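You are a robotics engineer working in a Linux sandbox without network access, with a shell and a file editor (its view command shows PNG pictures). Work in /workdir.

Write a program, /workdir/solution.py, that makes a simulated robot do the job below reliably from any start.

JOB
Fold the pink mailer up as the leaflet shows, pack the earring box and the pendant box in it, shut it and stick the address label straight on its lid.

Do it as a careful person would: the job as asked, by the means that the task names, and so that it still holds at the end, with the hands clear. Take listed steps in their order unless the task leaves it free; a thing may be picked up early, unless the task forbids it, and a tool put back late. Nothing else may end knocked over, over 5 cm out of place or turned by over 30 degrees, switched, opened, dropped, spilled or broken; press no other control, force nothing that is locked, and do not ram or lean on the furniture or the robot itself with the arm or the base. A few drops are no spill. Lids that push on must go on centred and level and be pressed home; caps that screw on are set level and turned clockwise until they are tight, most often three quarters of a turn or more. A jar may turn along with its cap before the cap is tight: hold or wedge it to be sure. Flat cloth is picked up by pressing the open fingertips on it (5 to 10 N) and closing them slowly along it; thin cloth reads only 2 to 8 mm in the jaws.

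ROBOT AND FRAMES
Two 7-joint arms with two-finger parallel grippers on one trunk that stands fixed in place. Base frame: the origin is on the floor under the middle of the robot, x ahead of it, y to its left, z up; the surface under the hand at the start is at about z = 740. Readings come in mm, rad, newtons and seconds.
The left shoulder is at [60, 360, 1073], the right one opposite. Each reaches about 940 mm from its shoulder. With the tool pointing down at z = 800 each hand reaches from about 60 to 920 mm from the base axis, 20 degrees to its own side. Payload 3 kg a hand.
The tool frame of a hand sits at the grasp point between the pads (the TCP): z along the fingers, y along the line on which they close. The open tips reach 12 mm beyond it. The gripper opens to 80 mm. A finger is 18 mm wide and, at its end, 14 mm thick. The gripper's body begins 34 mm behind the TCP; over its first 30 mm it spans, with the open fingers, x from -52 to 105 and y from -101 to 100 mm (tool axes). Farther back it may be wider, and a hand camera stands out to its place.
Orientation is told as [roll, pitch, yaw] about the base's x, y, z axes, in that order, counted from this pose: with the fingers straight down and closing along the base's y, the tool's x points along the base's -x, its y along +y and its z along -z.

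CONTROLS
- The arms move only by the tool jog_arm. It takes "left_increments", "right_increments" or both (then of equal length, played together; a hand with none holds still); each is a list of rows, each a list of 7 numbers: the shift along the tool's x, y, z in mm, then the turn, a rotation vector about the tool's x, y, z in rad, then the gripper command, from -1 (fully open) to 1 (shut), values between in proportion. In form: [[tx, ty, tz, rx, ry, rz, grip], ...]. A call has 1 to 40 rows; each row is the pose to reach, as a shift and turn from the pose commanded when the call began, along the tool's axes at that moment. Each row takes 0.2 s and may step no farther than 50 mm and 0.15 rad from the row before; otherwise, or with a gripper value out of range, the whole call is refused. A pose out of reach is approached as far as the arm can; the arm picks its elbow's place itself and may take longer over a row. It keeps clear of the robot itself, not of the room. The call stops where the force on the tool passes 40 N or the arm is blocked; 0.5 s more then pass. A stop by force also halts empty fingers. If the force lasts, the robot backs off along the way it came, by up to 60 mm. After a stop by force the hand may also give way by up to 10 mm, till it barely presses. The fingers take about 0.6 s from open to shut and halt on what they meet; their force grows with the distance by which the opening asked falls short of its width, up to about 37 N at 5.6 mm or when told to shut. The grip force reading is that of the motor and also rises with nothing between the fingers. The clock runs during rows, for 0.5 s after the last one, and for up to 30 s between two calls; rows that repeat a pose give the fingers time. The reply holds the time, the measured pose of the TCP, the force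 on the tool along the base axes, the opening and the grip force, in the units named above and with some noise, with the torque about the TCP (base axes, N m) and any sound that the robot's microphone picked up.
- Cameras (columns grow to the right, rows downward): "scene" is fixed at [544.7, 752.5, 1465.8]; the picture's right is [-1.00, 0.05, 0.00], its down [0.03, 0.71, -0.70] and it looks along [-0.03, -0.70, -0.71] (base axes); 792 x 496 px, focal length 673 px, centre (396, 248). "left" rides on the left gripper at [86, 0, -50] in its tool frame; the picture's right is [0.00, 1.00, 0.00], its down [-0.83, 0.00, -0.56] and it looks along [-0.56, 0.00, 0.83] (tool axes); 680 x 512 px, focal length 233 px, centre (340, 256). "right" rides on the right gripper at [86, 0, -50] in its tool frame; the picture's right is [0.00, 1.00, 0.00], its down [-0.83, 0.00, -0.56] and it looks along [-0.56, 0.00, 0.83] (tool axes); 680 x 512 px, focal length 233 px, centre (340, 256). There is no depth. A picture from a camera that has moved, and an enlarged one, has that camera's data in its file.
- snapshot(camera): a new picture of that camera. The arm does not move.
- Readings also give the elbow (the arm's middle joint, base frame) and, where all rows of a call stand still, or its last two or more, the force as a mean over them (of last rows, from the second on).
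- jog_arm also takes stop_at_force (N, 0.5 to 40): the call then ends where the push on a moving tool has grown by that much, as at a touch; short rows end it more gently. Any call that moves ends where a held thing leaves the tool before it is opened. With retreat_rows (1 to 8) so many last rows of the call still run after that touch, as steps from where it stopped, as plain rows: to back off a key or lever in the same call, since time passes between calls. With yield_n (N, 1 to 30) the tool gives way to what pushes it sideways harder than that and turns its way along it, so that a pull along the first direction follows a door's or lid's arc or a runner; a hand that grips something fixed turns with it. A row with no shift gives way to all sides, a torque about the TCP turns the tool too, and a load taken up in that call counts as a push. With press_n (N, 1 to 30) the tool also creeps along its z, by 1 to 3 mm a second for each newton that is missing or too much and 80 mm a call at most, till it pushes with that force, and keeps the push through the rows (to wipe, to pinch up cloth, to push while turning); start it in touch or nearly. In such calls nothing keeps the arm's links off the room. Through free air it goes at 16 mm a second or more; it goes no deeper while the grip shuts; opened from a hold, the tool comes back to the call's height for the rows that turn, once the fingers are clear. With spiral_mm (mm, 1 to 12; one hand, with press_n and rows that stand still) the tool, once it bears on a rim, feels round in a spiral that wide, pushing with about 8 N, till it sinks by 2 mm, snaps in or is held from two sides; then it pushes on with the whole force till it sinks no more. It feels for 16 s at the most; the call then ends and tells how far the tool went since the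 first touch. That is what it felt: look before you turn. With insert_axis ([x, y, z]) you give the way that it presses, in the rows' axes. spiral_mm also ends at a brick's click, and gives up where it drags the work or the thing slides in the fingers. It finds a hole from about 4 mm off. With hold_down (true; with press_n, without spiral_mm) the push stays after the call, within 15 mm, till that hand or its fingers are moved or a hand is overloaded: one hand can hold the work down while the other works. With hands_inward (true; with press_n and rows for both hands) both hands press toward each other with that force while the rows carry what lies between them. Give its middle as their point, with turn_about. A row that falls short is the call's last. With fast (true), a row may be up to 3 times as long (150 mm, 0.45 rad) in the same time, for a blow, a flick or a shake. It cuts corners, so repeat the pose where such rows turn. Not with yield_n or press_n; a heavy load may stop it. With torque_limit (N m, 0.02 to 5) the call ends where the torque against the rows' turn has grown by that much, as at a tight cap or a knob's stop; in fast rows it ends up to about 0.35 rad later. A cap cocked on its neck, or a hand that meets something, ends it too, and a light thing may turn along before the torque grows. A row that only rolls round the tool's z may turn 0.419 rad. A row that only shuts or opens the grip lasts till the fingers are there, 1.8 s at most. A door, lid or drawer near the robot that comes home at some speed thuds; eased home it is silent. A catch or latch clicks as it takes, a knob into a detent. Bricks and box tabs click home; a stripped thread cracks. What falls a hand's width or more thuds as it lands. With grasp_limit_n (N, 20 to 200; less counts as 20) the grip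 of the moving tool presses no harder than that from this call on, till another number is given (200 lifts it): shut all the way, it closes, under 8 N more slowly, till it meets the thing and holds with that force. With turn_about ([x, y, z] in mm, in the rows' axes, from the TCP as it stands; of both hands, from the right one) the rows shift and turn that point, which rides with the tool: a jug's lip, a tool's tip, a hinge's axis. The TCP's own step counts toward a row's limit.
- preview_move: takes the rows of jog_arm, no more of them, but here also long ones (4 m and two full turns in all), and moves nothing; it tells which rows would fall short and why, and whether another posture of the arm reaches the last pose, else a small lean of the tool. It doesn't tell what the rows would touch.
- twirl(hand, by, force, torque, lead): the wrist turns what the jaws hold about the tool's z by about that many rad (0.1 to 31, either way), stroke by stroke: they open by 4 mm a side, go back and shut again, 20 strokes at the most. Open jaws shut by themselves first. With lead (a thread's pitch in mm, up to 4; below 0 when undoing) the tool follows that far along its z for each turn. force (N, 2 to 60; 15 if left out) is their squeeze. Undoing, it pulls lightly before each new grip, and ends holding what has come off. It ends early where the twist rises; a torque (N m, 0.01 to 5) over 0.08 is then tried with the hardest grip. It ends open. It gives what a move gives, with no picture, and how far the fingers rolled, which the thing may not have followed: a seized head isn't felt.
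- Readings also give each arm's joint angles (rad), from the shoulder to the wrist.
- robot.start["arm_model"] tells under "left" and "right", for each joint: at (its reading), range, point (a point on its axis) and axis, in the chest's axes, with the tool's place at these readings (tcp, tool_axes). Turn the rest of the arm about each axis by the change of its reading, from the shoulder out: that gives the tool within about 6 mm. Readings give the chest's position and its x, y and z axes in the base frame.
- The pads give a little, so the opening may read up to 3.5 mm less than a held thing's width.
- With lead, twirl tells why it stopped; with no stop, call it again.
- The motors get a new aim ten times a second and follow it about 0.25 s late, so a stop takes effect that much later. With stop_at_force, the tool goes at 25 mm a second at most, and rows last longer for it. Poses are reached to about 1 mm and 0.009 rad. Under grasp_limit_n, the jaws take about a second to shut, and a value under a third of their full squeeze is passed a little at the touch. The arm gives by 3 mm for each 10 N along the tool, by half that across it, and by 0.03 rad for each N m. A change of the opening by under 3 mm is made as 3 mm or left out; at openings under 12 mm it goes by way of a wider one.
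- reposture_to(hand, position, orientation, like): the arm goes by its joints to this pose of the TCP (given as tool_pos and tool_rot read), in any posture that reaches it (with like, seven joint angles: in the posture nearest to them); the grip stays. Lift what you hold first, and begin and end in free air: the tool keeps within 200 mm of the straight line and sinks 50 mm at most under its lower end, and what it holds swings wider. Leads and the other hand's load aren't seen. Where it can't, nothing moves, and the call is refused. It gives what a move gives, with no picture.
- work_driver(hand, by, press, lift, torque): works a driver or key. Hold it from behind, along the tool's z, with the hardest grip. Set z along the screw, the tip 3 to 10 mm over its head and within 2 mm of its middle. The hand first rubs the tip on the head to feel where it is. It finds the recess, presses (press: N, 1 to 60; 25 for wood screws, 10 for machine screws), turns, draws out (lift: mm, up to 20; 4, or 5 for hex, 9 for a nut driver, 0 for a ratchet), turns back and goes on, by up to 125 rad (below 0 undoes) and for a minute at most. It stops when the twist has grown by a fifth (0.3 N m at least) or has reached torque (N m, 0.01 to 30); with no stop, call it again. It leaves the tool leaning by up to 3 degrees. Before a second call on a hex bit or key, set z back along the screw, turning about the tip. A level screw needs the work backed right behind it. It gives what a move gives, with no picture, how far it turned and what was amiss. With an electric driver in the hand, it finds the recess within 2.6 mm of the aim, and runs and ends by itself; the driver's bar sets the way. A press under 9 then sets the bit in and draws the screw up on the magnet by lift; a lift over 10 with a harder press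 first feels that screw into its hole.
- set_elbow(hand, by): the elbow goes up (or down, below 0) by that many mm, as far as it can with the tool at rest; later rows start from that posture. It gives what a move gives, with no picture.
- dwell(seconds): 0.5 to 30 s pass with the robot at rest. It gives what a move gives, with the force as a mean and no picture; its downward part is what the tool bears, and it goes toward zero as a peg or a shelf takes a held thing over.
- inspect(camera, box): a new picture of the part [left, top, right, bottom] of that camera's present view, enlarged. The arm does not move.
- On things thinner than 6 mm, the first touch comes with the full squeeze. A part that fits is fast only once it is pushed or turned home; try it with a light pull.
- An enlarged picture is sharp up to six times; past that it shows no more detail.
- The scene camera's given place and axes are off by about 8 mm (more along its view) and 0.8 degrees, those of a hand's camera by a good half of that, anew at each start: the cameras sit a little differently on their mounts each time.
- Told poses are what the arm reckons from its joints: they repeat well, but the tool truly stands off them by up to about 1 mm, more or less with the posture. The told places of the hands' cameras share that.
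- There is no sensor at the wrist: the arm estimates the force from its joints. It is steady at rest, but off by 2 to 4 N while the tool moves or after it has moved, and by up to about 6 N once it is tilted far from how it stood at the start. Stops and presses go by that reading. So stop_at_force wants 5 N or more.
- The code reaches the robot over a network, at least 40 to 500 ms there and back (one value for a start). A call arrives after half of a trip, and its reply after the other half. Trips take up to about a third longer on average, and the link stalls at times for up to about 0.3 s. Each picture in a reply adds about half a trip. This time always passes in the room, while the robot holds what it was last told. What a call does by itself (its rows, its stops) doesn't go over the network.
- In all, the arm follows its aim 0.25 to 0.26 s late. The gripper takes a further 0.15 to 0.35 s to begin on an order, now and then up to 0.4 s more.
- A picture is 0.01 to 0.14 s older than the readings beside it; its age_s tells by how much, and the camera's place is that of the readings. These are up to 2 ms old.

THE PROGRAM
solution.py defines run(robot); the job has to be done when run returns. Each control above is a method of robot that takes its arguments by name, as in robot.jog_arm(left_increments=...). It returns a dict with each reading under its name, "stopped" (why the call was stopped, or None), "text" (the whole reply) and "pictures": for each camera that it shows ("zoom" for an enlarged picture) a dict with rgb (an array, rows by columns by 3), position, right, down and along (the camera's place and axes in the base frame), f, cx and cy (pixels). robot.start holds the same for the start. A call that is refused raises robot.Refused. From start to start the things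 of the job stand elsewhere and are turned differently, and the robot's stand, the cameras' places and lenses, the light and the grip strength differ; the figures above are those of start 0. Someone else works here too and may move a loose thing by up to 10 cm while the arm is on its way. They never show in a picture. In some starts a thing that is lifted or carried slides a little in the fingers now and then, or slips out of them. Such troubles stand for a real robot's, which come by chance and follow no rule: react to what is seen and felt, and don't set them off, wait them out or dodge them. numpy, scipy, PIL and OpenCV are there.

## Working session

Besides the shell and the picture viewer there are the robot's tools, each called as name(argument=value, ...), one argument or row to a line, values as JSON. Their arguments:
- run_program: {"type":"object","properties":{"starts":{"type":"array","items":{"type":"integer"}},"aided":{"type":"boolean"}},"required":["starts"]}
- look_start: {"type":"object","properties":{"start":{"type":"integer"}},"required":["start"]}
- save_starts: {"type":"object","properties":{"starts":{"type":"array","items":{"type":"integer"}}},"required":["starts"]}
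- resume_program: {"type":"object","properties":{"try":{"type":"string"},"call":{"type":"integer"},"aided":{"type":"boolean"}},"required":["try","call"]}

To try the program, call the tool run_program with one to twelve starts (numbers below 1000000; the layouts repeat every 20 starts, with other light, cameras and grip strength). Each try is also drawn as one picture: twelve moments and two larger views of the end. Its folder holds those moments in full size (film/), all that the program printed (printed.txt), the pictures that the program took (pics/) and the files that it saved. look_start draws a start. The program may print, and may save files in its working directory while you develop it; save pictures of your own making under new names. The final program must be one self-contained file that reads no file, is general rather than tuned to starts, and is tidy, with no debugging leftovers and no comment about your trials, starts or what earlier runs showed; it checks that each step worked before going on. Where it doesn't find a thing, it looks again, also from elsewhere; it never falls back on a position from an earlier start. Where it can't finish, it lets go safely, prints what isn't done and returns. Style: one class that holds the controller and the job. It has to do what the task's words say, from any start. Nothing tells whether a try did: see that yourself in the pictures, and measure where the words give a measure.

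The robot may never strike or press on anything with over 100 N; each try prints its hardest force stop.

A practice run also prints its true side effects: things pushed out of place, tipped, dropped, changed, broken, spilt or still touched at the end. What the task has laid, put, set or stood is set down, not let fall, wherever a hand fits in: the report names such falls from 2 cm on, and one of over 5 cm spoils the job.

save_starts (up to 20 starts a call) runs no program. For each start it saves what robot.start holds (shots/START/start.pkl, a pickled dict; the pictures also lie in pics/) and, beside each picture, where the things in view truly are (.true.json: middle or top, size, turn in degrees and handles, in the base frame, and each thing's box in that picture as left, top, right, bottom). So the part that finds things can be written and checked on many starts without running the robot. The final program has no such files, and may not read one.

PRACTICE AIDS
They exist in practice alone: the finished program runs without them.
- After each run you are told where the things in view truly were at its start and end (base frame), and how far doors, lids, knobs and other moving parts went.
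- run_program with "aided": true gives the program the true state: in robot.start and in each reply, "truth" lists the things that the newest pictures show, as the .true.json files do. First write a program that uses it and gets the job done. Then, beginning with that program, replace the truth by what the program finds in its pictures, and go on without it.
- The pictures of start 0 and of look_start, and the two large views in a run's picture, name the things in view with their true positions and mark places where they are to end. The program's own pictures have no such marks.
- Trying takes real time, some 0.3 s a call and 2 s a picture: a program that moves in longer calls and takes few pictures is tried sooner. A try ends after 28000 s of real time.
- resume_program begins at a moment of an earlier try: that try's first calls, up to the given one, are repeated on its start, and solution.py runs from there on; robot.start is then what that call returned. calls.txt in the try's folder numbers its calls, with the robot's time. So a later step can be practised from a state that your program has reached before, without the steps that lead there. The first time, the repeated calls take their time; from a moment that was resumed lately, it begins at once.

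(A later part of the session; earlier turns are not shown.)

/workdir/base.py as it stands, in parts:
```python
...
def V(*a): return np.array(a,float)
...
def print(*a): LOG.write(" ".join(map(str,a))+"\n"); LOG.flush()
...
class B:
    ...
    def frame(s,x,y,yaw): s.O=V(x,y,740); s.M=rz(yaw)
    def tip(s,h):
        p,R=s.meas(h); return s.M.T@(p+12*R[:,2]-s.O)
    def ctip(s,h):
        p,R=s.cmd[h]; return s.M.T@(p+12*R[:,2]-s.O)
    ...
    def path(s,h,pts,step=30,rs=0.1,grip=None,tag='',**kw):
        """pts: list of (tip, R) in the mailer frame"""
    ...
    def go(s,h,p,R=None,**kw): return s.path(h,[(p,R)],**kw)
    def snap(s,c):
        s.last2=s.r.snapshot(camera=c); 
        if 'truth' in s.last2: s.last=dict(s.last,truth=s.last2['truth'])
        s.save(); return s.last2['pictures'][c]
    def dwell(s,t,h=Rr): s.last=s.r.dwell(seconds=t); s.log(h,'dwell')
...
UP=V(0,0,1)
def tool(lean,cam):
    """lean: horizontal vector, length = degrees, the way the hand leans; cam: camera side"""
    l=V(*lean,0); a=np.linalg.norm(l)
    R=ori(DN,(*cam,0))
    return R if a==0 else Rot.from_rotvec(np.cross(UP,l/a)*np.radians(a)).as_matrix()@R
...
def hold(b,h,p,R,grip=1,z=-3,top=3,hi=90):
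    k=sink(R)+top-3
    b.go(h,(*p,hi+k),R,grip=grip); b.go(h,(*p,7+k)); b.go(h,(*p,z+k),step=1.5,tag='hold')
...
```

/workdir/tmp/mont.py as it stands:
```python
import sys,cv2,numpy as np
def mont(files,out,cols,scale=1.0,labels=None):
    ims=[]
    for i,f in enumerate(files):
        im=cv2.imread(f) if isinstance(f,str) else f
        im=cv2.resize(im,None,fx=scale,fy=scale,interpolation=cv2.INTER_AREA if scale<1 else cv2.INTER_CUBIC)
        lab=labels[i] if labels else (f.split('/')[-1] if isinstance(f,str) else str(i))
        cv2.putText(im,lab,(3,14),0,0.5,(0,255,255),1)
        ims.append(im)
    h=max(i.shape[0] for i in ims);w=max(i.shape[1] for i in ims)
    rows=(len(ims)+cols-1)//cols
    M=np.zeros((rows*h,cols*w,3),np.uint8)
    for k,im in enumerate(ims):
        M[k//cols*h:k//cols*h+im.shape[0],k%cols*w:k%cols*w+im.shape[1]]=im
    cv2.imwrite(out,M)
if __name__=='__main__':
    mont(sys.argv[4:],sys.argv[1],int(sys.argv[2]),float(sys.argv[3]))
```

```bash
cd /workdir; ./lg 220
```

```text
/workdir/runs/020_start17/
#43 138 l[-58. 105. 40.] e[ -0.7 -1.4 -12.1] F[ 0 -2 -1] g80 oF[ 1 -1 0] M=478,-8,742,-93,0 tf=99
#44 139 l[-58. 105. 100.] e[ -0.9 -0.7 -10.9] F[ 0 -1 0] g80 oF[1 0 0] M=478,-8,742,-93,0 tf=99
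#45 142 l[ 0. -25. 90.] e[ -0.9 -1. -10.9] F[-2 -1 0] g80 oF[1 1 0] M=478,-8,742,-93,0 tf=99
#46 144 l[ -1. -25.9 3.2] e[0. 0. 0.] F[-1 -3 3] g80 oF[1 0 0] stopped in row 3 (left hand): the force on the tool passed i M=478,-8,742,-93,0 tf=98
#47 145 hold l[ -0. -25. -2.] e[-0.2 -0.5 5.3] F[-4 -7 15] g80 oF[1 1 0] M=478,-8,741,-93,0 tf=99
#48 146 r[ -3. 185. 60.] e[-0.4 -0.1 0.1] F[ 1 0 -1] g80 oF[-4 -7 15] M=478,-8,741,-93,0 tf=98
#49 147 r[ -3. 185. 100.] e[-0.4 -0.7 -0.3] F[1 2 0] g80 oF[-4 -6 14] M=478,-8,741,-93,0 tf=98
#50 148 r[ -4.3 194.5 99.5] e[0. 0. 0.] F[-1 -1 0] g40 oF[-2 -3 1] stopped in row 3 (left hand): the force on the tool passed i M=478,-9,741,-93,0 tf=98
#51 150 r[ -0. 216. 36.] e[2.2 1.4 0.2] F[ 0 -1 1] g40 oF[ 0 -2 1] M=478,-9,741,-93,0 tf=98
#53 151 r[ -0. 216. 36.] e[2.3 1.4 0.1] F[ 0 -1 1] g3 oF[-1 -2 2] M=477,-8,742,-93,0 tf=91
#55 153 r[ 0. 213.9 51.9] e[ 2.4 2.3 -0.3] F[ 1 0 -1] g3 oF[ 0 -2 2] M=476,-8,742,-93,1 bw=3 fw=1 l=2 tf=85
#56 155 r[ 0. 207.7 66.8] e[ 2.2 1.6 -0.4] F[1 2 1] g3 oF[-1 -4 4] M=472,-8,742,-93,1 bw=6 fw=1 l=4 tf=80
#57 157 r[ -0. 198. 79.6] e[ 2.7 2.7 -0.3] F[ 2 3 -1] g3 oF[ 0 -3 2] M=466,-8,743,-93,1 bw=9 fw=1 l=7 tf=75
#58 158 r[ 0. 185.2 89.3] e[ 2.5 1.9 -0.1] F[0 3 0] g3 oF[ 0 -4 3] M=456,-8,742,-93,1 bw=12 fw=1 l=9 tf=70
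#59 161 r[ -0. 170.3 95.5] e[2.6 1.9 0.1] F[-1 3 0] g3 oF[ 1 -4 4] M=443,-7,742,-93,1 bw=13 fw=1 l=10 tf=67
#60 163 r[ -0. 154.4 97.6] e[ 2.2 1.6 -0.2] F[0 4 0] g3 oF[-1 -4 4] M=428,-6,742,-93,1 bw=14 fw=1 l=11 tf=66
```

```bash
cd /workdir; cat > /tmp/x.py <<'E'
def run(robot):
    b=B(robot); b.frame(478,-8,-92.5)
    for lean in (0,0,5):
        hold(b,L,(0,-25),tool((0,-lean),(0,-1)),grip=-1,z=-2.5,hi=30)
        for k in range(4):
            o=b.path(Rr,[((190,0,270+10*(i%2)),None) for i in range(20)])
            if o['stopped']: print(o['text']); break
E
./mk
```

```text
(no output)
```

run_program(
  starts=[17],
  aided=true,
)

```text
start 17: the program ran to its end; ended at 70 s after 21 calls; force stops 0; side effects: order box is still touched; picture: runs/021_start17/film.png
truly, at the start (base frame, mm): pink mailer middle [478.0, -8.0, 741.0], turned -93.0 degrees; earring box middle [499.0, 317.0, 760.0], turned -87.0 degrees; pink mailer inside top [482.0, -8.0, 743.0], turned -93.0 degrees; pendant box middle [609.0, 323.0, 760.0], turned -87.0 degrees; address label middle [530.0, -325.0, 815.0], turned -87.0 degrees; order board middle [559.0, 320.0, 745.0], turned -87.0 degrees; label feeder middle [573.0, -323.0, 777.0], turned -87.0 degrees; pink mailer right lid wing middle [642.0, -110.0, 741.0], turned to 0.0 degrees (shut 90.0, open 0.0); pink mailer right back ear middle [557.0, -115.0, 741.0], turned to 0.0 degrees (shut 90.0, open 0.0); pink mailer left inner wall middle [486.0, 173.0, 741.0], turned to 0.0 degrees (shut 90.0, open 0.0); pink mailer right inner wall middle [470.0, -189.0, 741.0], turned to 0.0 degrees (shut 90.0, open 0.0); pink mailer right wall top middle [472.0, -156.0, 741.0], turned to 0.0 degrees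 (shut 90.0, open 0.0); pink mailer right outer wall middle [473.0, -122.0, 741.0], turned to -0.0 degrees (shut 90.0, open 0.0); pink mailer lid middle [645.0, -15.0, 741.0], turned to -0.0 degrees (shut 90.0, open 0.0); pink mailer left wall top middle [485.0, 140.0, 741.0], turned to 0.0 degrees (shut 90.0, open 0.0); pink mailer back wall middle [563.0, -12.0, 741.0], turned to -0.0 degrees (shut 90.0, open 0.0)
truly, at the end (base frame, mm): pink mailer middle [479.0, -9.0, 741.0], turned -92.0 degrees; earring box middle [499.0, 317.0, 760.0], turned -87.0 degrees; pink mailer inside top [483.0, -9.0, 743.0], turned -92.0 degrees; pendant box middle [609.0, 323.0, 760.0], turned -87.0 degrees; address label middle [530.0, -325.0, 815.0], turned -87.0 degrees; pink mailer front wall middle [395.0, -5.0, 742.0], turned to 0.0 degrees (shut 90.0, open 0.0); pink mailer back wall middle [563.0, -13.0, 741.0], turned to -0.0 degrees (shut 90.0, open 0.0); pink mailer left outer wall middle [484.0, 105.0, 742.0], turned to 0.0 degrees (shut 90.0, open 0.0); pink mailer left front ear middle [400.0, 98.0, 742.0], turned to 0.0 degrees (shut 90.0, open 0.0); pink mailer right outer wall middle [474.0, -123.0, 742.0], turned to 0.0 degrees (shut 90.0, open 0.0); pink mailer right front ear middle [391.0, -109.0, 742.0], turned to 0.0 degrees (shut 90.0, open 0.0); pink mailer left wall top middle [485.0, 139.0, 742.0], turned to -0.0 degrees (shut 90.0, open 0.0); pink mailer left back ear middle [566.0, 91.0, 742.0], turned to 0.0 degrees (shut 90.0, open 0.0); pink mailer right wall top middle [473.0, -157.0, 742.0], turned to -0.0 degrees (shut 90.0, open 0.0); pink mailer right back ear middle [557.0, -116.0, 742.0], turned to 0.0 degrees (shut 90.0, open 0.0); pink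 mailer left inner wall middle [487.0, 172.0, 742.0], turned to -0.0 degrees (shut 90.0, open 0.0)
truly, parts that move: pink mailer right lid wing turns from 90 (shut) to 0 (open) degrees: 0 at the start, 0 to 0 on the way, 0 at the end; pink mailer right back ear turns from 90 (shut) to 0 (open) degrees: 0 at the start, 0 to 0 on the way, 0 at the end; pink mailer left inner wall turns from 90 (shut) to 0 (open) degrees: 0 at the start, 0 to 0 on the way, -0 at the end; pink mailer right inner wall turns from 90 (shut) to 0 (open) degrees: 0 at the start, 0 to 0 on the way, -0 at the end; pink mailer right wall top turns from 90 (shut) to 0 (open) degrees: 0 at the start, 0 to 0 on the way, -0 at the end; pink mailer right outer wall turns from 90 (shut) to 0 (open) degrees: -0 at the start, -0 to -0 on the way, 0 at the end; pink mailer lid turns from 90 (shut) to 0 (open) degrees: -0 at the start, -0 to -0 on the way, -0 at the end; pink mailer left wall top turns from 90 (shut) to 0 (open) degrees: 0 at the start, 0 to 0 on the way, -0 at the end
```

```bash
cd /workdir; ./lg 220
```

```text
/workdir/runs/021_start17/
#1 4 l[ -0. -25. 30.] e[ 0.3 0.7 -1. ] F[ 0 -2 2] g80 oF[0 0 0] M=478,-8,741,-93,0
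#2 4 l[ -0. -25. 7.] e[-0.5 -0. -0.6] F[ 2 -2 0] g80 oF[-1 0 0] M=478,-8,741,-93,0
#3 6 hold l[ -0. -25. -2.5] e[0.5 1. 5.6] F[-4 -5 16] g80 oF[-1 0 0] M=478,-8,741,-92,0
#4 12 r[190. 0. 280.] e[-0.3 -0.5 0. ] F[0 1 0] g80 oF[-4 -5 16] M=478,-8,741,-92,0
#5 17 r[190. 0. 280.] e[ 0.3 -0.3 0.2] F[ 1 1 -1] g80 oF[-4 -5 16] M=478,-9,741,-92,0
#6 21 r[190. 0. 280.] e[0.4 0.1 0.4] F[-1 1 -1] g80 oF[-4 -5 16] M=478,-9,741,-92,0
#7 26 r[190. 0. 280.] e[-0. -0.1 -0.3] F[ 1 1 -2] g80 oF[-4 -5 16] M=478,-9,741,-92,0
#8 27 l[ -0. -25. 30.] e[-0.2 -0.2 0. ] F[-1 -3 0] g80 oF[ 1 1 -2] M=478,-9,742,-92,0
#9 28 l[ -0. -25. 7.] e[ 0.4 -0.5 -0.5] F[ 0 -2 1] g80 oF[ 1 1 -1] M=478,-9,742,-92,0
#10 30 hold l[ -0. -25. -2.5] e[0.5 0.4 5.4] F[-5 -8 14] g80 oF[ 1 1 -1] M=478,-9,741,-92,0
#11 34 r[190. 0. 280.] e[ 0.4 -0.5 0. ] F[0 0 0] g80 oF[-5 -7 13] M=478,-9,741,-92,0
#12 39 r[190. 0. 280.] e[ 0.3 -0.7 -0.2] F[ 0 0 -1] g80 oF[-5 -7 13] M=479,-9,741,-92,0
#13 43 r[190. 0. 280.] e[ 0.5 -0.9 0. ] F[1 1 0] g80 oF[-5 -7 13] M=479,-9,741,-92,0
#14 48 r[190. 0. 280.] e[ 0.4 -0.7 -0.1] F[0 1 0] g80 oF[-5 -7 14] M=479,-9,741,-92,0
#15 49 l[ -0. -25. 30.7] e[-0.2 -0. -0.2] F[ 1 -2 0] g80 oF[ 0 1 -1] M=479,-9,742,-92,0
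#16 50 l[ -0. -25. 7.7] e[0.2 0.4 0.5] F[ 1 -2 1] g80 oF[-1 1 -1] M=479,-9,742,-92,0
#17 52 hold l[ -0. -25. -1.8] e[-0.3 0.3 5.5] F[-4 -6 14] g80 oF[ 0 1 -1] M=479,-9,741,-92,0
#18 56 r[190. 0. 280.] e[0.6 0. 0.6] F[0 0 0] g80 oF[-4 -5 14] M=479,-9,741,-92,0
#19 61 r[190. 0. 280.] e[0.8 0. 0.5] F[-1 -1 -1] g80 oF[-3 -5 14] M=479,-9,741,-92,0
#20 65 r[190. 0. 280.] e[ 0.2 -0.7 0. ] F[-1 1 -1] g80 oF[-3 -5 14] M=479,-9,741,-92,0
#21 70 r[190. 0. 280.] e[-0.2 -0.6 0.5] F[ 0 0 -1] g80 oF[-3 -5 14] M=479,-9,741,-92,0
```

```bash
cd /workdir; ls runs/020_start17/film runs/020_start17/pics; python3 tmp/mont.py tmp/m.png 2 0.8 runs/020_start17/film/0[4-7]*.png
```

```text
runs/020_start17/film:
00_48s.png
01_57s.png
02_70s.png
03_82s.png
04_90s.png
05_108s.png
06_115s.png
07_133s.png
08_142s.png
09_150s.png
10_161s.png
11_163s.png

runs/020_start17/pics:
073_right.json
073_right.png
075_scene.json
075_scene.png
083_right.json
083_right.png
084_left.json
084_left.png
```

View /workdir/tmp/m.png

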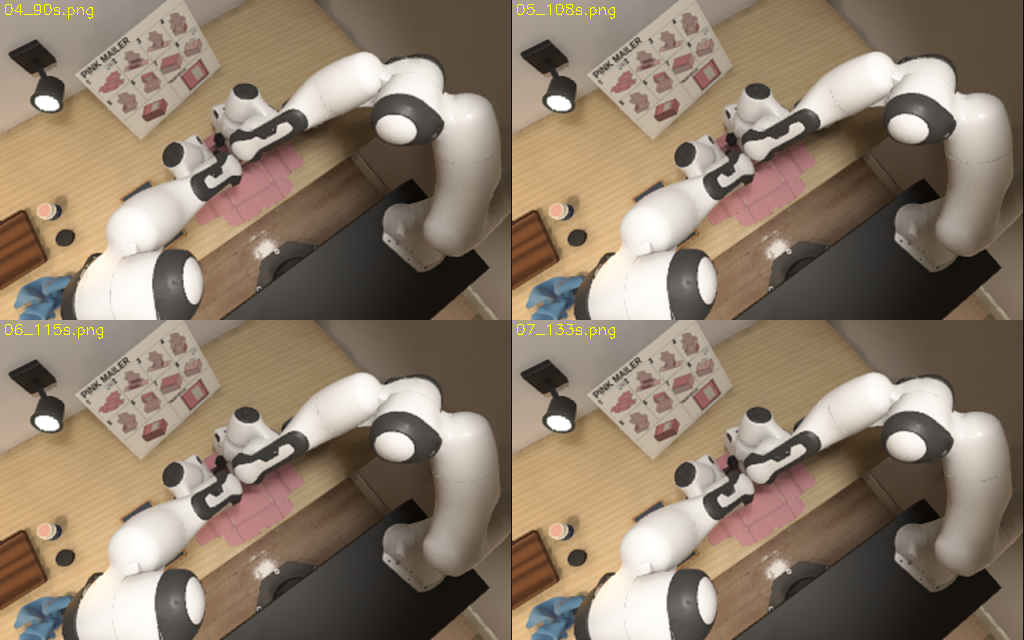

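```bash
cd /workdir; python3 tmp/mont.py tmp/m.png 2 1.2 runs/020_start17/film/0[89]*.png runs/020_start17/film/1[01]*.png
```

```text
(no output)
```

View /workdir/tmp/m.png

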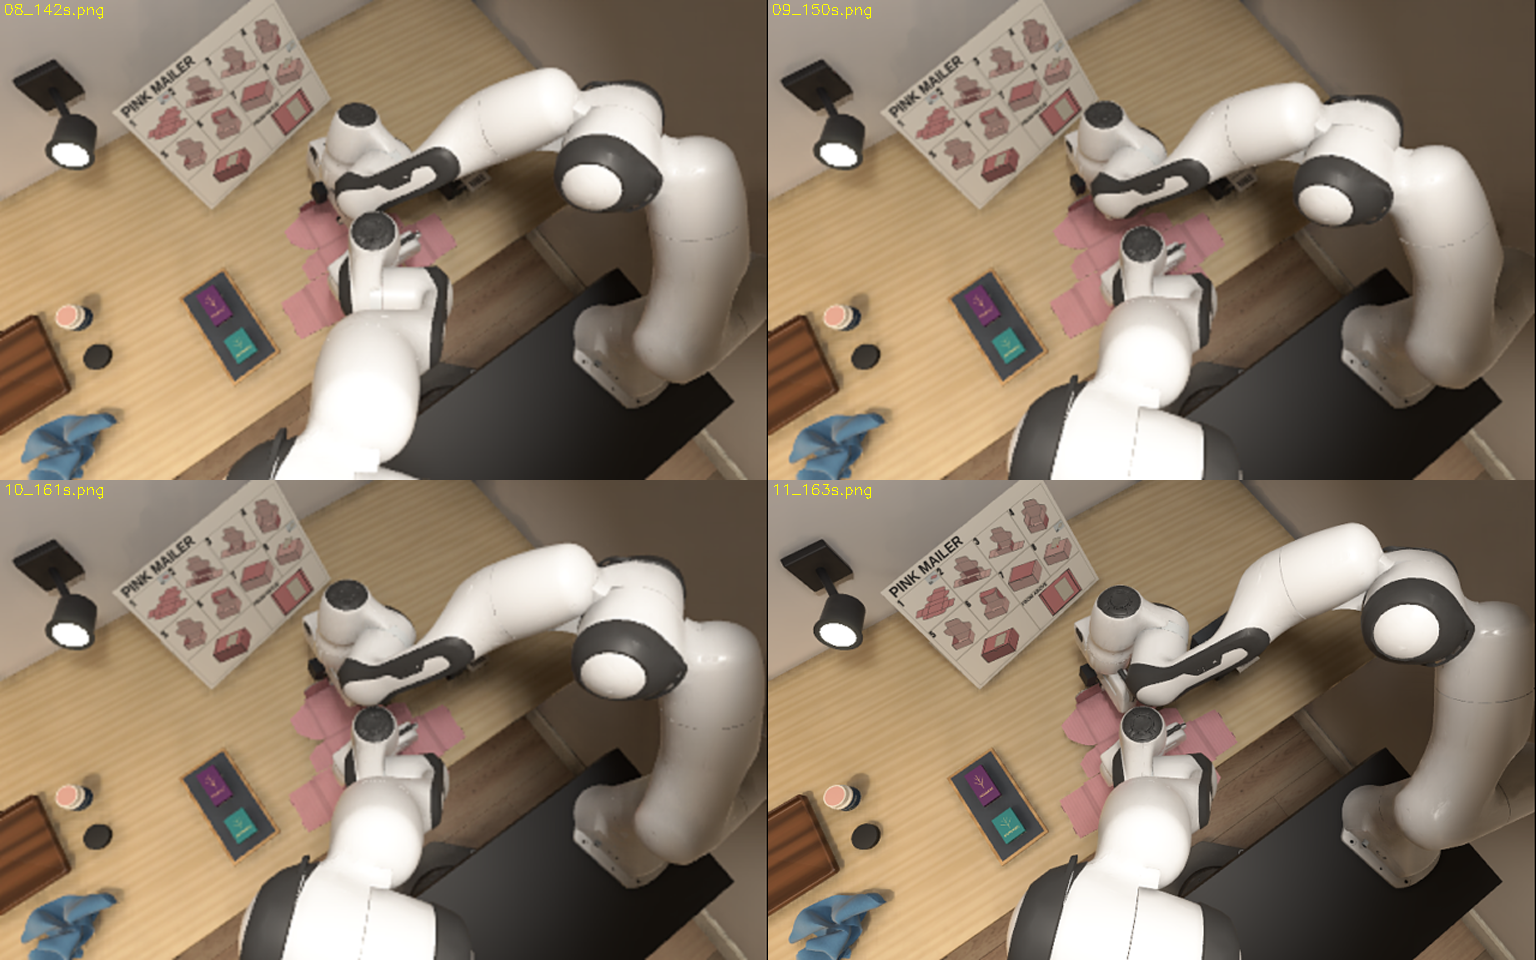

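```bash
cd /workdir; cat > /tmp/x.py <<'E'
def run(robot):
    b=B(robot); b.frame(477,-8,-92.7)
    b.go(L,(0,-25,30),step=10)
    hold(b,L,(-50,-52),tool((-22,0),(-1,0)),grip=-1,z=-3,hi=30)
    b.go(Rr,(0,216,36),Rot.from_rotvec(V(0,1,0)*np.radians(15)).as_matrix()@tool((0,-8),(1,0)))
    b.go(Rr,(0,210,36),step=1.5)
    for a in (30,45,60,75,90):
        pts=[((0,214-61.6*(1-np.cos(t)),36+61.6*np.sin(t)*min(1,t/.8)),None) for t in np.radians(np.arange(a-12.5,a+1,2.5))]
        if b.path(Rr,pts)['stopped']: break
    b.snap(Rr); b.snap(L)
E
./mk 20 53
```

```text
(no output)
```

resume_program(
  try="020_start17",
  call=53,
  aided=true,
)

```text
start 17: the program ran to its end; ended at 171 s after 13 calls; force stops 2, the hardest at 109 N; side effects: order box is still touched; order box front is still touched; order box flap is still touched; picture: runs/022_start17/film.png
truly, at the start (base frame, mm): pink mailer middle [478.0, -8.0, 741.0], turned -93.0 degrees; earring box middle [499.0, 317.0, 760.0], turned -87.0 degrees; pink mailer inside top [482.0, -8.0, 743.0], turned -93.0 degrees; pendant box middle [609.0, 323.0, 760.0], turned -87.0 degrees; address label middle [530.0, -325.0, 815.0], turned -87.0 degrees; order board middle [559.0, 320.0, 745.0], turned -87.0 degrees; label feeder middle [573.0, -323.0, 777.0], turned -87.0 degrees; pink mailer right lid wing middle [642.0, -110.0, 741.0], turned to 0.0 degrees (shut 90.0, open 0.0); pink mailer right back ear middle [557.0, -115.0, 741.0], turned to 0.0 degrees (shut 90.0, open 0.0); pink mailer left inner wall middle [486.0, 173.0, 741.0], turned to 0.0 degrees (shut 90.0, open 0.0); pink mailer right inner wall middle [470.0, -189.0, 741.0], turned to 0.0 degrees (shut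 90.0, open 0.0); pink mailer right wall top middle [472.0, -156.0, 741.0], turned to 0.0 degrees (shut 90.0, open 0.0); pink mailer right outer wall middle [473.0, -122.0, 741.0], turned to -0.0 degrees (shut 90.0, open 0.0); pink mailer lid middle [645.0, -15.0, 741.0], turned to -0.0 degrees (shut 90.0, open 0.0); pink mailer left wall top middle [485.0, 140.0, 741.0], turned to 0.0 degrees (shut 90.0, open 0.0); pink mailer back wall middle [563.0, -12.0, 741.0], turned to -0.0 degrees (shut 90.0, open 0.0)
truly, at the end (base frame, mm): pink mailer middle [474.0, -9.0, 742.0], turned -94.0 degrees; earring box middle [499.0, 317.0, 760.0], turned -87.0 degrees; pink mailer inside top [478.0, -9.0, 743.0], turned -94.0 degrees; pendant box middle [609.0, 323.0, 760.0], turned -87.0 degrees; address label middle [530.0, -325.0, 815.0], turned -87.0 degrees; pink mailer tuck flap middle [647.0, -22.0, 845.0], turned to 63.0 degrees (shut 90.0, open 0.0); pink mailer left front ear middle [399.0, 100.0, 742.0], turned to 0.0 degrees (shut 90.0, open 0.0); pink mailer front wall middle [390.0, -3.0, 741.0], turned to -0.0 degrees (shut 90.0, open 0.0); pink mailer left outer wall middle [483.0, 105.0, 742.0], turned to 0.0 degrees (shut 90.0, open 0.0); pink mailer lid middle [623.0, -20.0, 781.0], turned to 49.1 degrees (shut 90.0, open 0.0); pink mailer left wall top middle [485.0, 138.0, 742.0], turned to -0.0 degrees (shut 90.0, open 0.0); pink mailer right lid wing middle [616.0, -114.0, 781.0], turned to 0.0 degrees (shut 90.0, open 0.0); pink mailer left lid wing middle [630.0, 74.0, 781.0], turned to 0.1 degrees (shut 90.0, open 0.0); pink mailer left inner wall middle [488.0, 172.0, 742.0], turned to 0.0 degrees (shut 90.0, open 0.0); pink mailer left back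 ear middle [565.0, 88.0, 742.0], turned to 0.1 degrees (shut 90.0, open 0.0); pink mailer back wall middle [559.0, -15.0, 741.0], turned to -0.0 degrees (shut 90.0, open 0.0)
truly, parts that move: pink mailer right lid wing turns from 90 (shut) to 0 (open) degrees: 0 at the start, 0 to 0 on the way, 0 at the end; pink mailer right back ear turns from 90 (shut) to 0 (open) degrees: 0 at the start, 0 to 0 on the way, 0 at the end; pink mailer left inner wall turns from 90 (shut) to 0 (open) degrees: 0 at the start, 0 to 0 on the way, 0 at the end; pink mailer right inner wall turns from 90 (shut) to 0 (open) degrees: 0 at the start, 0 to 0 on the way, 0 at the end; pink mailer right wall top turns from 90 (shut) to 0 (open) degrees: 0 at the start, 0 to 0 on the way, -0 at the end; pink mailer right outer wall turns from 90 (shut) to 0 (open) degrees: -0 at the start, -0 to -0 on the way, 0 at the end; pink mailer lid turns from 90 (shut) to 0 (open) degrees: -0 at the start, -0 to 49.1 on the way, 49.1 at the end; pink mailer left wall top turns from 90 (shut) to 0 (open) degrees: 0 at the start, 0 to 0 on the way, -0 at the end
```

```bash
cd /workdir; ./lg 220
```

```text
/workdir/runs/022_start17/
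#54 152 l[ -0. -25. 30.] e[ 1.3 -0.4 -0.7] F[ 0 -2 0] g80 oF[ 0 -1 0] M=477,-8,742,-93,0 tf=90
#55 156 l[-50. -52. 33.2] e[1. 0.2 0.4] F[ 3 -2 0] g80 oF[1 0 0] M=477,-8,742,-93,0 tf=90
#56 157 l[-50. -52. 10.2] e[ 1. 0.5 -0.8] F[ 1 -3 3] g80 oF[ 0 -1 1] M=477,-8,742,-93,0 tf=90
#57 159 hold l[-50. -52. 0.2] e[1. 0.6 6.1] F[ 0 -3 20] g80 oF[0 1 0] M=477,-8,741,-93,0 tf=91
#58 160 r[ 0. 216. 36.] e[2.4 0. 0.3] F[-1 -3 1] g3 oF[-1 -1 17] M=477,-9,741,-93,0 tf=96
#59 162 r[ 0. 210. 36.] e[3.6 3.7 0.8] F[0 6 0] g3 oF[-1 -1 17] M=477,-9,741,-94,0 l=1 tf=99
#60 164 r[ 0. 205.7 56.2] e[4.3 5.1 1.2] F[2 7 0] g3 oF[-1 -2 18] M=477,-9,742,-94,0 bw=4 l=5 tf=91
#61 165 r[ 0. 196. 78.8] e[4.4 6.9 2.9] F[ 2 12 1] g3 oF[-1 -5 17] M=475,-9,741,-94,0 bw=8 l=12 tf=80
#62 167 r[ 0. 183.2 89.3] e[4.8 8. 4.7] F[ 4 12 4] g3 oF[-3 -6 18] M=474,-9,742,-94,0 l=34 tf=68
#63 169 r[ 0. 168.3 95.5] e[ 4.7 11.1 10.8] F[ 3 18 11] g3 oF[-2 -6 17] M=474,-9,741,-94,0 l=43 tf=61
#64 171 r[ 0. 152.4 97.6] e[ 4.2 12.9 14.6] F[ 3 19 18] g5 oF[-3 -6 18] M=474,-9,742,-94,0 l=49 tf=63
```

```bash
cd /workdir; cat > /tmp/x.py <<'E'
def run(robot):
    b=B(robot)
    def P(bw,l):
        bw,l=np.radians([bw,l]); e=V(54.4,1.5)+61.6*V(np.cos(bw),np.sin(bw))+105.5*V(np.cos(bw+l),np.sin(bw+l))
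        return ((0,e[0]-5,e[1]+34.5),None)
    b.path(Rr,[P(a,0) for a in range(0,56,3)]); b.dwell(6)
    b.path(Rr,[P(a,0) for a in range(54,20,-3)])
    b.path(Rr,[P(21+k/2,-k) for k in range(0,25,3)])
    for l in (35,45,60,75,90):
        if b.path(Rr,[P(max(33,k+5),-k) for k in np.linspace(l-10,l,5)])['stopped']: break
    b.snap(Rr); b.snap(L)
E
./mk 22 57
```

```text
(no output)
```

resume_program(
  try="022_start17",
  call=57,
  aided=true,
)

```text
start 17: the program ran to its end; ended at 180 s after 9 calls; force stops 1, the hardest at 74 N; side effects: order box is still touched; order box flap is still touched; picture: runs/023_start17/film.png
truly, at the start (base frame, mm): pink mailer middle [478.0, -8.0, 741.0], turned -93.0 degrees; earring box middle [499.0, 317.0, 760.0], turned -87.0 degrees; pink mailer inside top [482.0, -8.0, 743.0], turned -93.0 degrees; pendant box middle [609.0, 323.0, 760.0], turned -87.0 degrees; address label middle [530.0, -325.0, 815.0], turned -87.0 degrees; order board middle [559.0, 320.0, 745.0], turned -87.0 degrees; label feeder middle [573.0, -323.0, 777.0], turned -87.0 degrees; pink mailer right lid wing middle [642.0, -110.0, 741.0], turned to 0.0 degrees (shut 90.0, open 0.0); pink mailer right back ear middle [557.0, -115.0, 741.0], turned to 0.0 degrees (shut 90.0, open 0.0); pink mailer left inner wall middle [486.0, 173.0, 741.0], turned to 0.0 degrees (shut 90.0, open 0.0); pink mailer right inner wall middle [470.0, -189.0, 741.0], turned to 0.0 degrees (shut 90.0, open 0.0); pink mailer right wall top middle [472.0, -156.0, 741.0], turned to 0.0 degrees (shut 90.0, open 0.0); pink mailer right outer wall middle [473.0, -122.0, 741.0], turned to -0.0 degrees (shut 90.0, open 0.0); pink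 mailer lid middle [645.0, -15.0, 741.0], turned to -0.0 degrees (shut 90.0, open 0.0); pink mailer left wall top middle [485.0, 140.0, 741.0], turned to 0.0 degrees (shut 90.0, open 0.0); pink mailer back wall middle [563.0, -12.0, 741.0], turned to -0.0 degrees (shut 90.0, open 0.0)
truly, at the end (base frame, mm): pink mailer middle [471.0, -12.0, 742.0], turned -93.0 degrees; earring box middle [499.0, 317.0, 760.0], turned -87.0 degrees; pink mailer inside top [475.0, -12.0, 743.0], turned -93.0 degrees; pendant box middle [609.0, 323.0, 760.0], turned -87.0 degrees; address label middle [530.0, -325.0, 815.0], turned -87.0 degrees; pink mailer tuck flap middle [673.0, -23.0, 839.0], turned to 67.3 degrees (shut 90.0, open 0.0); pink mailer left front ear middle [393.0, 96.0, 742.0], turned to 0.8 degrees (shut 90.0, open 0.0); pink mailer front wall middle [387.0, -7.0, 742.0], turned to 0.1 degrees (shut 90.0, open 0.0); pink mailer left outer wall middle [477.0, 102.0, 742.0], turned to 0.2 degrees (shut 90.0, open 0.0); pink mailer lid middle [627.0, -21.0, 790.0], turned to 0.2 degrees (shut 90.0, open 0.0); pink mailer left wall top middle [479.0, 136.0, 742.0], turned to -0.0 degrees (shut 90.0, open 0.0); pink mailer right lid wing middle [622.0, -115.0, 790.0], turned to 0.0 degrees (shut 90.0, open 0.0); pink mailer left lid wing middle [633.0, 73.0, 790.0], turned to 0.1 degrees (shut 90.0, open 0.0); pink mailer left inner wall middle [481.0, 169.0, 742.0], turned to -0.0 degrees (shut 90.0, open 0.0); pink mailer left back ear middle [557.0, 87.0, 754.0], turned to 0.1 degrees (shut 90.0, open 0.0); pink mailer back wall middle [552.0, -17.0, 754.0], turned to 25.0 degrees (shut 90.0, open 0.0)
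truly, parts that move: pink mailer right lid wing turns from 90 (shut) to 0 (open) degrees: 0 at the start, 0 to 0 on the way, 0 at the end; pink mailer right back ear turns from 90 (shut) to 0 (open) degrees: 0 at the start, 0 to 0 on the way, 0 at the end; pink mailer left inner wall turns from 90 (shut) to 0 (open) degrees: 0 at the start, 0 to 0 on the way, -0 at the end; pink mailer right inner wall turns from 90 (shut) to 0 (open) degrees: 0 at the start, 0 to 0 on the way, 0 at the end; pink mailer right wall top turns from 90 (shut) to 0 (open) degrees: 0 at the start, 0 to 0 on the way, -0 at the end; pink mailer right outer wall turns from 90 (shut) to 0 (open) degrees: -0 at the start, -0 to -0 on the way, 0 at the end; pink mailer lid turns from 90 (shut) to 0 (open) degrees: -0 at the start, -0.8 to 9.8 on the way, 0.2 at the end; pink mailer left wall top turns from 90 (shut) to 0 (open) degrees: 0 at the start, 0 to 0 on the way, -0 at the end
```

```bash
cd /workdir; ./lg 220
```

```text
/workdir/runs/023_start17/
#58 164 r[ -0. 147.6 171.2] e[ 2.5 0.8 -0.2] F[-2 1 -3] g3 oF[ 1 -2 18] M=477,-9,742,-94,0 bw=48 l=10 tf=33
#59 170 dwell r[ -0. 147.6 171.2] e[ 2.9 0.9 -0.4] F[-1 0 -3] g3 oF[ 1 -2 19] M=477,-9,742,-94,0 bw=49 l=9 tf=33
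#60 173 r[ -0. 205.4 95.9] e[2.9 1.6 0.5] F[-1 2 2] g3 oF[ 1 -2 19] M=477,-9,741,-93,0 bw=21 l=1 tf=70
#61 176 r[ 0. 205.3 86.1] e[3.2 4.1 2.4] F[-2 7 2] g3 oF[ 1 -2 18] M=477,-9,741,-93,0 bw=18 tf=74
#62 177 r[ -0. 201.7 84.8] e[3.4 6.2 3.5] F[ 0 10 3] g3 oF[ 1 -2 18] M=476,-9,741,-94,0 bw=19 l=-1 tf=75
#63 179 r[ 0. 194.1 92.4] e[4.9 7.9 5.5] F[ 2 12 3] g3 oF[-2 -5 19] M=475,-9,742,-94,0 bw=22 l=-1 tf=73
#64 180 r[ 5.1 196. 106.6] e[0. 0. 0.] F[ 1 0 -1] g3 oF[-1 -2 6] stopped in row 5 (left hand): the force on the tool passed i M=471,-12,742,-93,0 bw=25 lfe=1 tf=67
```

```bash
cd /workdir
cat > /tmp/x.py <<'E'
def run(robot):
    b=B(robot)
    def P(bw,l):
        bw,l=np.radians([bw,l]); e=V(54.4,1.5)+61.6*V(np.cos(bw),np.sin(bw))+105.5*V(np.cos(bw+l),np.sin(bw+l))
        return ((0,e[0]-5,e[1]+34.5),None)
    for k in np.linspace(46,62,9):
        o=b.path(Rr,[P(max(33,k+5),-k)])
        print('   ',o['left_elbow'],o['right_elbow'],o['left_joint angles'],b.tip(L))
        if o['stopped']: print(o['text']); break
E
./mk 23 63
```

```text
(no output)
```

resume_program(
  try="023_start17",
  call=63,
  aided=true,
)

```text
start 17: the program ran to its end; ended at 185 s after 8 calls; force stops 1, the hardest at 45 N; side effects: order box front is still touched; order box flap is still touched; picture: runs/024_start17/film.png
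truly, at the start (base frame, mm): pink mailer middle [478.0, -8.0, 741.0], turned -93.0 degrees; earring box middle [499.0, 317.0, 760.0], turned -87.0 degrees; pink mailer inside top [482.0, -8.0, 743.0], turned -93.0 degrees; pendant box middle [609.0, 323.0, 760.0], turned -87.0 degrees; address label middle [530.0, -325.0, 815.0], turned -87.0 degrees; order board middle [559.0, 320.0, 745.0], turned -87.0 degrees; label feeder middle [573.0, -323.0, 777.0], turned -87.0 degrees; pink mailer right lid wing middle [642.0, -110.0, 741.0], turned to 0.0 degrees (shut 90.0, open 0.0); pink mailer right back ear middle [557.0, -115.0, 741.0], turned to 0.0 degrees (shut 90.0, open 0.0); pink mailer left inner wall middle [486.0, 173.0, 741.0], turned to 0.0 degrees (shut 90.0, open 0.0); pink mailer right inner wall middle [470.0, -189.0, 741.0], turned to 0.0 degrees (shut 90.0, open 0.0); pink mailer right wall top middle [472.0, -156.0, 741.0], turned to 0.0 degrees (shut 90.0, open 0.0); pink mailer right outer wall middle [473.0, -122.0, 741.0], turned to -0.0 degrees (shut 90.0, open 0.0); pink mailer lid middle [645.0, -15.0, 741.0], turned to -0.0 degrees (shut 90.0, open 0.0); pink mailer left wall top middle [485.0, 140.0, 741.0], turned to 0.0 degrees (shut 90.0, open 0.0); pink mailer back wall middle [563.0, -12.0, 741.0], turned to -0.0 degrees (shut 90.0, open 0.0)
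truly, at the end (base frame, mm): pink mailer middle [468.0, -12.0, 742.0], turned -93.0 degrees; earring box middle [499.0, 317.0, 760.0], turned -87.0 degrees; pink mailer inside top [472.0, -13.0, 743.0], turned -93.0 degrees; pendant box middle [609.0, 323.0, 760.0], turned -87.0 degrees; address label middle [530.0, -325.0, 815.0], turned -87.0 degrees; pink mailer tuck flap middle [670.0, -23.0, 840.0], turned to 66.2 degrees (shut 90.0, open 0.0); pink mailer left front ear middle [390.0, 95.0, 742.0], turned to 0.4 degrees (shut 90.0, open 0.0); pink mailer front wall middle [384.0, -8.0, 742.0], turned to 0.1 degrees (shut 90.0, open 0.0); pink mailer left outer wall middle [474.0, 101.0, 742.0], turned to 0.2 degrees (shut 90.0, open 0.0); pink mailer lid middle [624.0, -20.0, 791.0], turned to 1.1 degrees (shut 90.0, open 0.0); pink mailer left wall top middle [475.0, 135.0, 742.0], turned to 0.0 degrees (shut 90.0, open 0.0); pink mailer right lid wing middle [619.0, -115.0, 791.0], turned to 0.0 degrees (shut 90.0, open 0.0); pink mailer left lid wing middle [629.0, 74.0, 791.0], turned to 0.1 degrees (shut 90.0, open 0.0); pink mailer left inner wall middle [477.0, 169.0, 742.0], turned to 0.0 degrees (shut 90.0, open 0.0); pink mailer left back ear middle [553.0, 87.0, 754.0], turned to 0.1 degrees (shut 90.0, open 0.0); pink mailer back wall middle [549.0, -17.0, 755.0], turned to 24.9 degrees (shut 90.0, open 0.0)
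truly, parts that move: pink mailer right lid wing turns from 90 (shut) to 0 (open) degrees: 0 at the start, 0 to 0 on the way, 0 at the end; pink mailer right back ear turns from 90 (shut) to 0 (open) degrees: 0 at the start, 0 to 0 on the way, 0 at the end; pink mailer left inner wall turns from 90 (shut) to 0 (open) degrees: 0 at the start, 0 to 0 on the way, 0 at the end; pink mailer right inner wall turns from 90 (shut) to 0 (open) degrees: 0 at the start, 0 to 0 on the way, 0 at the end; pink mailer right wall top turns from 90 (shut) to 0 (open) degrees: 0 at the start, 0 to 0 on the way, -0 at the end; pink mailer right outer wall turns from 90 (shut) to 0 (open) degrees: -0 at the start, -0 to -0 on the way, 0 at the end; pink mailer lid turns from 90 (shut) to 0 (open) degrees: -0 at the start, -0.8 to 9.8 on the way, 1.1 at the end; pink mailer left wall top turns from 90 (shut) to 0 (open) degrees: 0 at the start, 0 to 0 on the way, 0 at the end
```

```bash
cd /workdir; ./lg 260
```

```text
/workdir/runs/024_start17/
#64 179 r[ -0. 193.3 93.1] e[4.9 8.6 4.9] F[ 0 13 4] g3 oF[-1 -6 18] M=475,-9,741,-94,0 bw=22 l=-1 tf=73
 [307.1, 335.9, 1285.1] [322.0, -296.1, 1257.1] [-0.096, 0.644, 0.611, 2.508, -0.213, -0.049, -1.026] [-48.8 -52.5 6.1]
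#65 180 r[ 0. 191.6 94.4] e[5.1 8.8 5.3] F[ 2 13 4] g3 oF[-2 -7 19] M=474,-9,742,-94,0 bw=23 l=-1 tf=72
 [307.1, 335.9, 1285.1] [321.3, -297.0, 1259.0] [-0.096, 0.644, 0.611, 2.508, -0.211, -0.049, -1.026] [-48.9 -52.9 6.1]
#66 181 r[ 0. 189.8 95.7] e[4.9 9.1 6. ] F[ 1 16 6] g3 oF[-2 -7 19] M=474,-9,741,-94,0 bw=24 tf=72
 [307.1, 335.9, 1285.1] [319.8, -297.2, 1261.0] [-0.096, 0.644, 0.611, 2.508, -0.211, -0.049, -1.026] [-48.6 -53.1 6.2]
#67 182 r[ 0. 188. 96.9] e[5.1 9.2 6.9] F[ 1 15 5] g3 oF[-3 -8 20] M=474,-9,742,-94,0 bw=24 tf=72
 [307.1, 335.9, 1285.1] [317.9, -297.1, 1263.2] [-0.096, 0.644, 0.611, 2.508, -0.213, -0.049, -1.026] [-48.6 -53.3 6.2]
#68 182 r[ -0. 186.2 98. ] e[5.2 9.8 7.5] F[ 5 17 7] g3 oF[-3 -8 19] M=474,-9,742,-94,0 bw=25 tf=71
 [307.1, 335.9, 1285.1] [317.1, -297.9, 1265.0] [-0.096, 0.644, 0.611, 2.51, -0.213, -0.049, -1.026] [-48.5 -53.5 6.2]
#69 183 r[ -0. 184.4 99.1] e[ 5.1 10.7 7.8] F[ 3 18 7] g3 oF[-2 -8 19] M=474,-9,741,-94,0 bw=25 l=1 tf=71
 [307.1, 335.9, 1285.1] [316.1, -298.0, 1267.1] [-0.096, 0.644, 0.611, 2.51, -0.213, -0.049, -1.026] [-48.5 -53.6 6.2]
#70 184 r[ 0. 182.5 100.1] e[ 5.4 11. 8.4] F[ 3 19 8] g4 oF[-3 -9 19] M=473,-9,741,-94,0 bw=25 l=2 tf=71
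 [307.1, 335.9, 1285.1] [314.0, -297.9, 1268.9] [-0.096, 0.644, 0.611, 2.51, -0.213, -0.049, -1.026] [-49. -53.7 6. ]
#71 185 r[ 5. 192.6 107.8] e[0. 0. 0.] F[1 1 0] g3 oF[ 0 -2 3] stopped in row 1 (left hand): the force on the tool passed i M=468,-12,742,-93,0 bw=25 l=1 tf=66
 [306.0, 335.0, 1285.9] [315.0, -297.9, 1268.1] [-0.091, 0.639, 0.607, 2.512, -0.209, -0.051, -1.023] [-49.4 -53.5 6.3]
time_s: 184.9
left_tool_pos: [426.1, 48.3, 757.4]
left_tool_rot: [0.0, -0.38, -1.628]
left_force: [-2.0, 0.0, 3.1]
left_moment: [0.28, -0.05, 0.0]
left_finger_gap: 80.0
left_finger_force: 0.1
left_joint angles: [-0.091, 0.639, 0.607, 2.512, -0.209, -0.051, -1.023]
left_elbow: [306.0, 335.0, 1285.9]
right_tool_pos: [668.6, -24.8, 859.5]
right_tool_rot: [-0.038, -0.229, 1.529]
right_force: [0.9, -1.4, -0.2]
right_moment: [-0.2, 0.15, 0.19]
right_finger_gap: 2.8
right_finger_force: 44.8
right_joint angles: [0.115, 0.693, 0.403, 1.747, -0.117, 0.606, -1.019]
right_elbow: [315.0, -297.9, 1268.1]
right joints allow a turn about the tool's z of: [3.665, -3.142]
chest position: [-0.0, -0.1, 1073.0]
chest axes: [[1.0, 0.0, 0.0], [0.0, 1.0, 0.0], [0.0, 0.0, 1.0]]
stops so far: 3, the hardest at 109 N
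stopped in row 1 (left hand): the force on the tool passed its limit at 45 N (the readings are from after the stop); the commanded pose is now the measured one
```

```bash
cd /workdir; cat > /tmp/x.py <<'E'
def run(robot):
    b=B(robot)
    def P(bw,l,t=None):
        bw,l=np.radians([bw,l]); e=V(54.4,1.5)+61.6*V(np.cos(bw),np.sin(bw))+105.5*V(np.cos(bw+l),np.sin(bw+l))
        return ((0,e[0]-5,e[1]+34.5),None)
    b.dwell(4)
    b.go(Rr,b.ctip(Rr),grip=-1); b.dwell(3); b.dwell(10); b.snap(Rr)
E
./mk 23 59
```

```text
(no output)
```

resume_program(
  try="023_start17",
  call=59,
  aided=true,
)

```text
start 17: the program ran to its end; ended at 191 s after 5 calls; force stops 0; side effects: order box is still touched; order box front is still touched; picture: runs/025_start17/film.png
truly, at the start (base frame, mm): pink mailer middle [478.0, -8.0, 741.0], turned -93.0 degrees; earring box middle [499.0, 317.0, 760.0], turned -87.0 degrees; pink mailer inside top [482.0, -8.0, 743.0], turned -93.0 degrees; pendant box middle [609.0, 323.0, 760.0], turned -87.0 degrees; address label middle [530.0, -325.0, 815.0], turned -87.0 degrees; order board middle [559.0, 320.0, 745.0], turned -87.0 degrees; label feeder middle [573.0, -323.0, 777.0], turned -87.0 degrees; pink mailer right lid wing middle [642.0, -110.0, 741.0], turned to 0.0 degrees (shut 90.0, open 0.0); pink mailer right back ear middle [557.0, -115.0, 741.0], turned to 0.0 degrees (shut 90.0, open 0.0); pink mailer left inner wall middle [486.0, 173.0, 741.0], turned to 0.0 degrees (shut 90.0, open 0.0); pink mailer right inner wall middle [470.0, -189.0, 741.0], turned to 0.0 degrees (shut 90.0, open 0.0); pink mailer right wall top middle [472.0, -156.0, 741.0], turned to 0.0 degrees (shut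 90.0, open 0.0); pink mailer right outer wall middle [473.0, -122.0, 741.0], turned to -0.0 degrees (shut 90.0, open 0.0); pink mailer lid middle [645.0, -15.0, 741.0], turned to -0.0 degrees (shut 90.0, open 0.0); pink mailer left wall top middle [485.0, 140.0, 741.0], turned to 0.0 degrees (shut 90.0, open 0.0); pink mailer back wall middle [563.0, -12.0, 741.0], turned to -0.0 degrees (shut 90.0, open 0.0)
truly, at the end (base frame, mm): pink mailer middle [477.0, -9.0, 742.0], turned -94.0 degrees; earring box middle [499.0, 317.0, 760.0], turned -87.0 degrees; pink mailer inside top [481.0, -9.0, 743.0], turned -94.0 degrees; pendant box middle [609.0, 323.0, 760.0], turned -87.0 degrees; pink mailer left front ear middle [400.0, 99.0, 742.0], turned to 0.0 degrees (shut 90.0, open 0.0); pink mailer front wall middle [393.0, -4.0, 741.0], turned to -0.0 degrees (shut 90.0, open 0.0); pink mailer left outer wall middle [484.0, 105.0, 742.0], turned to 0.0 degrees (shut 90.0, open 0.0); pink mailer left wall top middle [486.0, 138.0, 742.0], turned to -0.0 degrees (shut 90.0, open 0.0); pink mailer tuck flap middle [692.0, -23.0, 823.0], turned to 59.2 degrees (shut 90.0, open 0.0); pink mailer left inner wall middle [488.0, 172.0, 742.0], turned to -0.0 degrees (shut 90.0, open 0.0); pink mailer left back ear middle [564.0, 89.0, 751.0], turned to 0.1 degrees (shut 90.0, open 0.0); pink mailer lid middle [637.0, -19.0, 779.0], turned to -0.3 degrees (shut 90.0, open 0.0); pink mailer back wall middle [559.0, -14.0, 752.0], turned to 19.7 degrees (shut 90.0, open 0.0); pink mailer right front ear middle [387.0, -108.0, 742.0], turned to 0.0 degrees (shut 90.0, open 0.0); pink mailer right lid wing middle [632.0, -113.0, 780.0], turned to 0.0 degrees (shut 90.0, open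 0.0); pink mailer left lid wing middle [643.0, 75.0, 780.0], turned to 0.1 degrees (shut 90.0, open 0.0)
truly, parts that move: pink mailer right lid wing turns from 90 (shut) to 0 (open) degrees: 0 at the start, 0 to 0 on the way, 0 at the end; pink mailer right back ear turns from 90 (shut) to 0 (open) degrees: 0 at the start, 0 to 0 on the way, 0 at the end; pink mailer left inner wall turns from 90 (shut) to 0 (open) degrees: 0 at the start, 0 to 0 on the way, -0 at the end; pink mailer right inner wall turns from 90 (shut) to 0 (open) degrees: 0 at the start, 0 to 0 on the way, 0 at the end; pink mailer right wall top turns from 90 (shut) to 0 (open) degrees: 0 at the start, 0 to 0 on the way, -0 at the end; pink mailer right outer wall turns from 90 (shut) to 0 (open) degrees: -0 at the start, -0 to -0 on the way, 0 at the end; pink mailer lid turns from 90 (shut) to 0 (open) degrees: -0 at the start, -0.3 to 9.8 on the way, -0.3 at the end; pink mailer left wall top turns from 90 (shut) to 0 (open) degrees: 0 at the start, 0 to 0 on the way, -0 at the end
```

```bash
cd /workdir; ./lg 260
```

```text
/workdir/runs/025_start17/
#60 175 dwell r[ -0. 147.6 171.2] e[ 2.8 0.9 -0.3] F[-1 1 -3] g3 oF[ 2 -2 18] M=477,-9,742,-94,0 bw=49 l=8 tf=33
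#61 176 r[ -0. 147.6 171.2] e[ 3. 0.6 -0.2] F[ 0 0 -1] g80 oF[ 1 -2 19] M=477,-9,742,-94,0 bw=20 tf=59
#62 180 dwell r[ -0. 147.6 171.2] e[ 3. 0.6 -0.2] F[ 0 1 -1] g80 oF[ 1 -2 19] M=477,-9,742,-94,0 bw=20 tf=59
#63 191 dwell r[ -0. 147.6 171.2] e[ 3. 0.6 -0.2] F[ 0 0 -1] g80 oF[ 1 -2 19] M=477,-9,742,-94,0 bw=20 tf=59
```

```bash
cd /workdir
cat > /tmp/x.py <<'E'
def run(robot):
    b=B(robot); b.frame(478,-8,-92.5)
    hold(b,Rr,(60,85),tool((20,0),(1,0)),grip=-1,z=-3)
    H=V(-80,82,0); n=V(-1,0,0); r=51
    for name,R,off in (('side',tool((2,0),(-1,0)),9),('back',tool((2,0),(0,-1)),14)):
        at=lambda d,z: H+n*(d+off)+UP*(z+off*np.sin(np.radians(2)))
        b.go(L,at(r+7,40),R,grip=1); b.go(L,at(r+7,5)); b.go(L,at(r+7,-.5),step=2); b.snap(L)
        for d in (r+2,r+1,r,r-1,r-2): b.go(L,at(d,-.5),step=2,tag=name)
        e=(b.tip(L)-b.ctip(L))@n; r0=r-2+e
        for pre in (1,2,3,1.5,2.5):
            b.go(L,at(r0+2,-.7),step=3); b.go(L,at(r0-pre,-.7),step=2)
            b.path(L,[(at(r0*np.cos(a)-pre,r0*np.sin(a)-.7),None) for a in np.radians([1.5,3,5,7,10,13,16])],tag=f'TRY {name} {pre}')
            b.path(L,[(at(r0+3,8),None),(at(r0+3,3),None)],step=5)
        b.go(L,at(r+7,40))
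E
./mk
```

```text
(no output)
```

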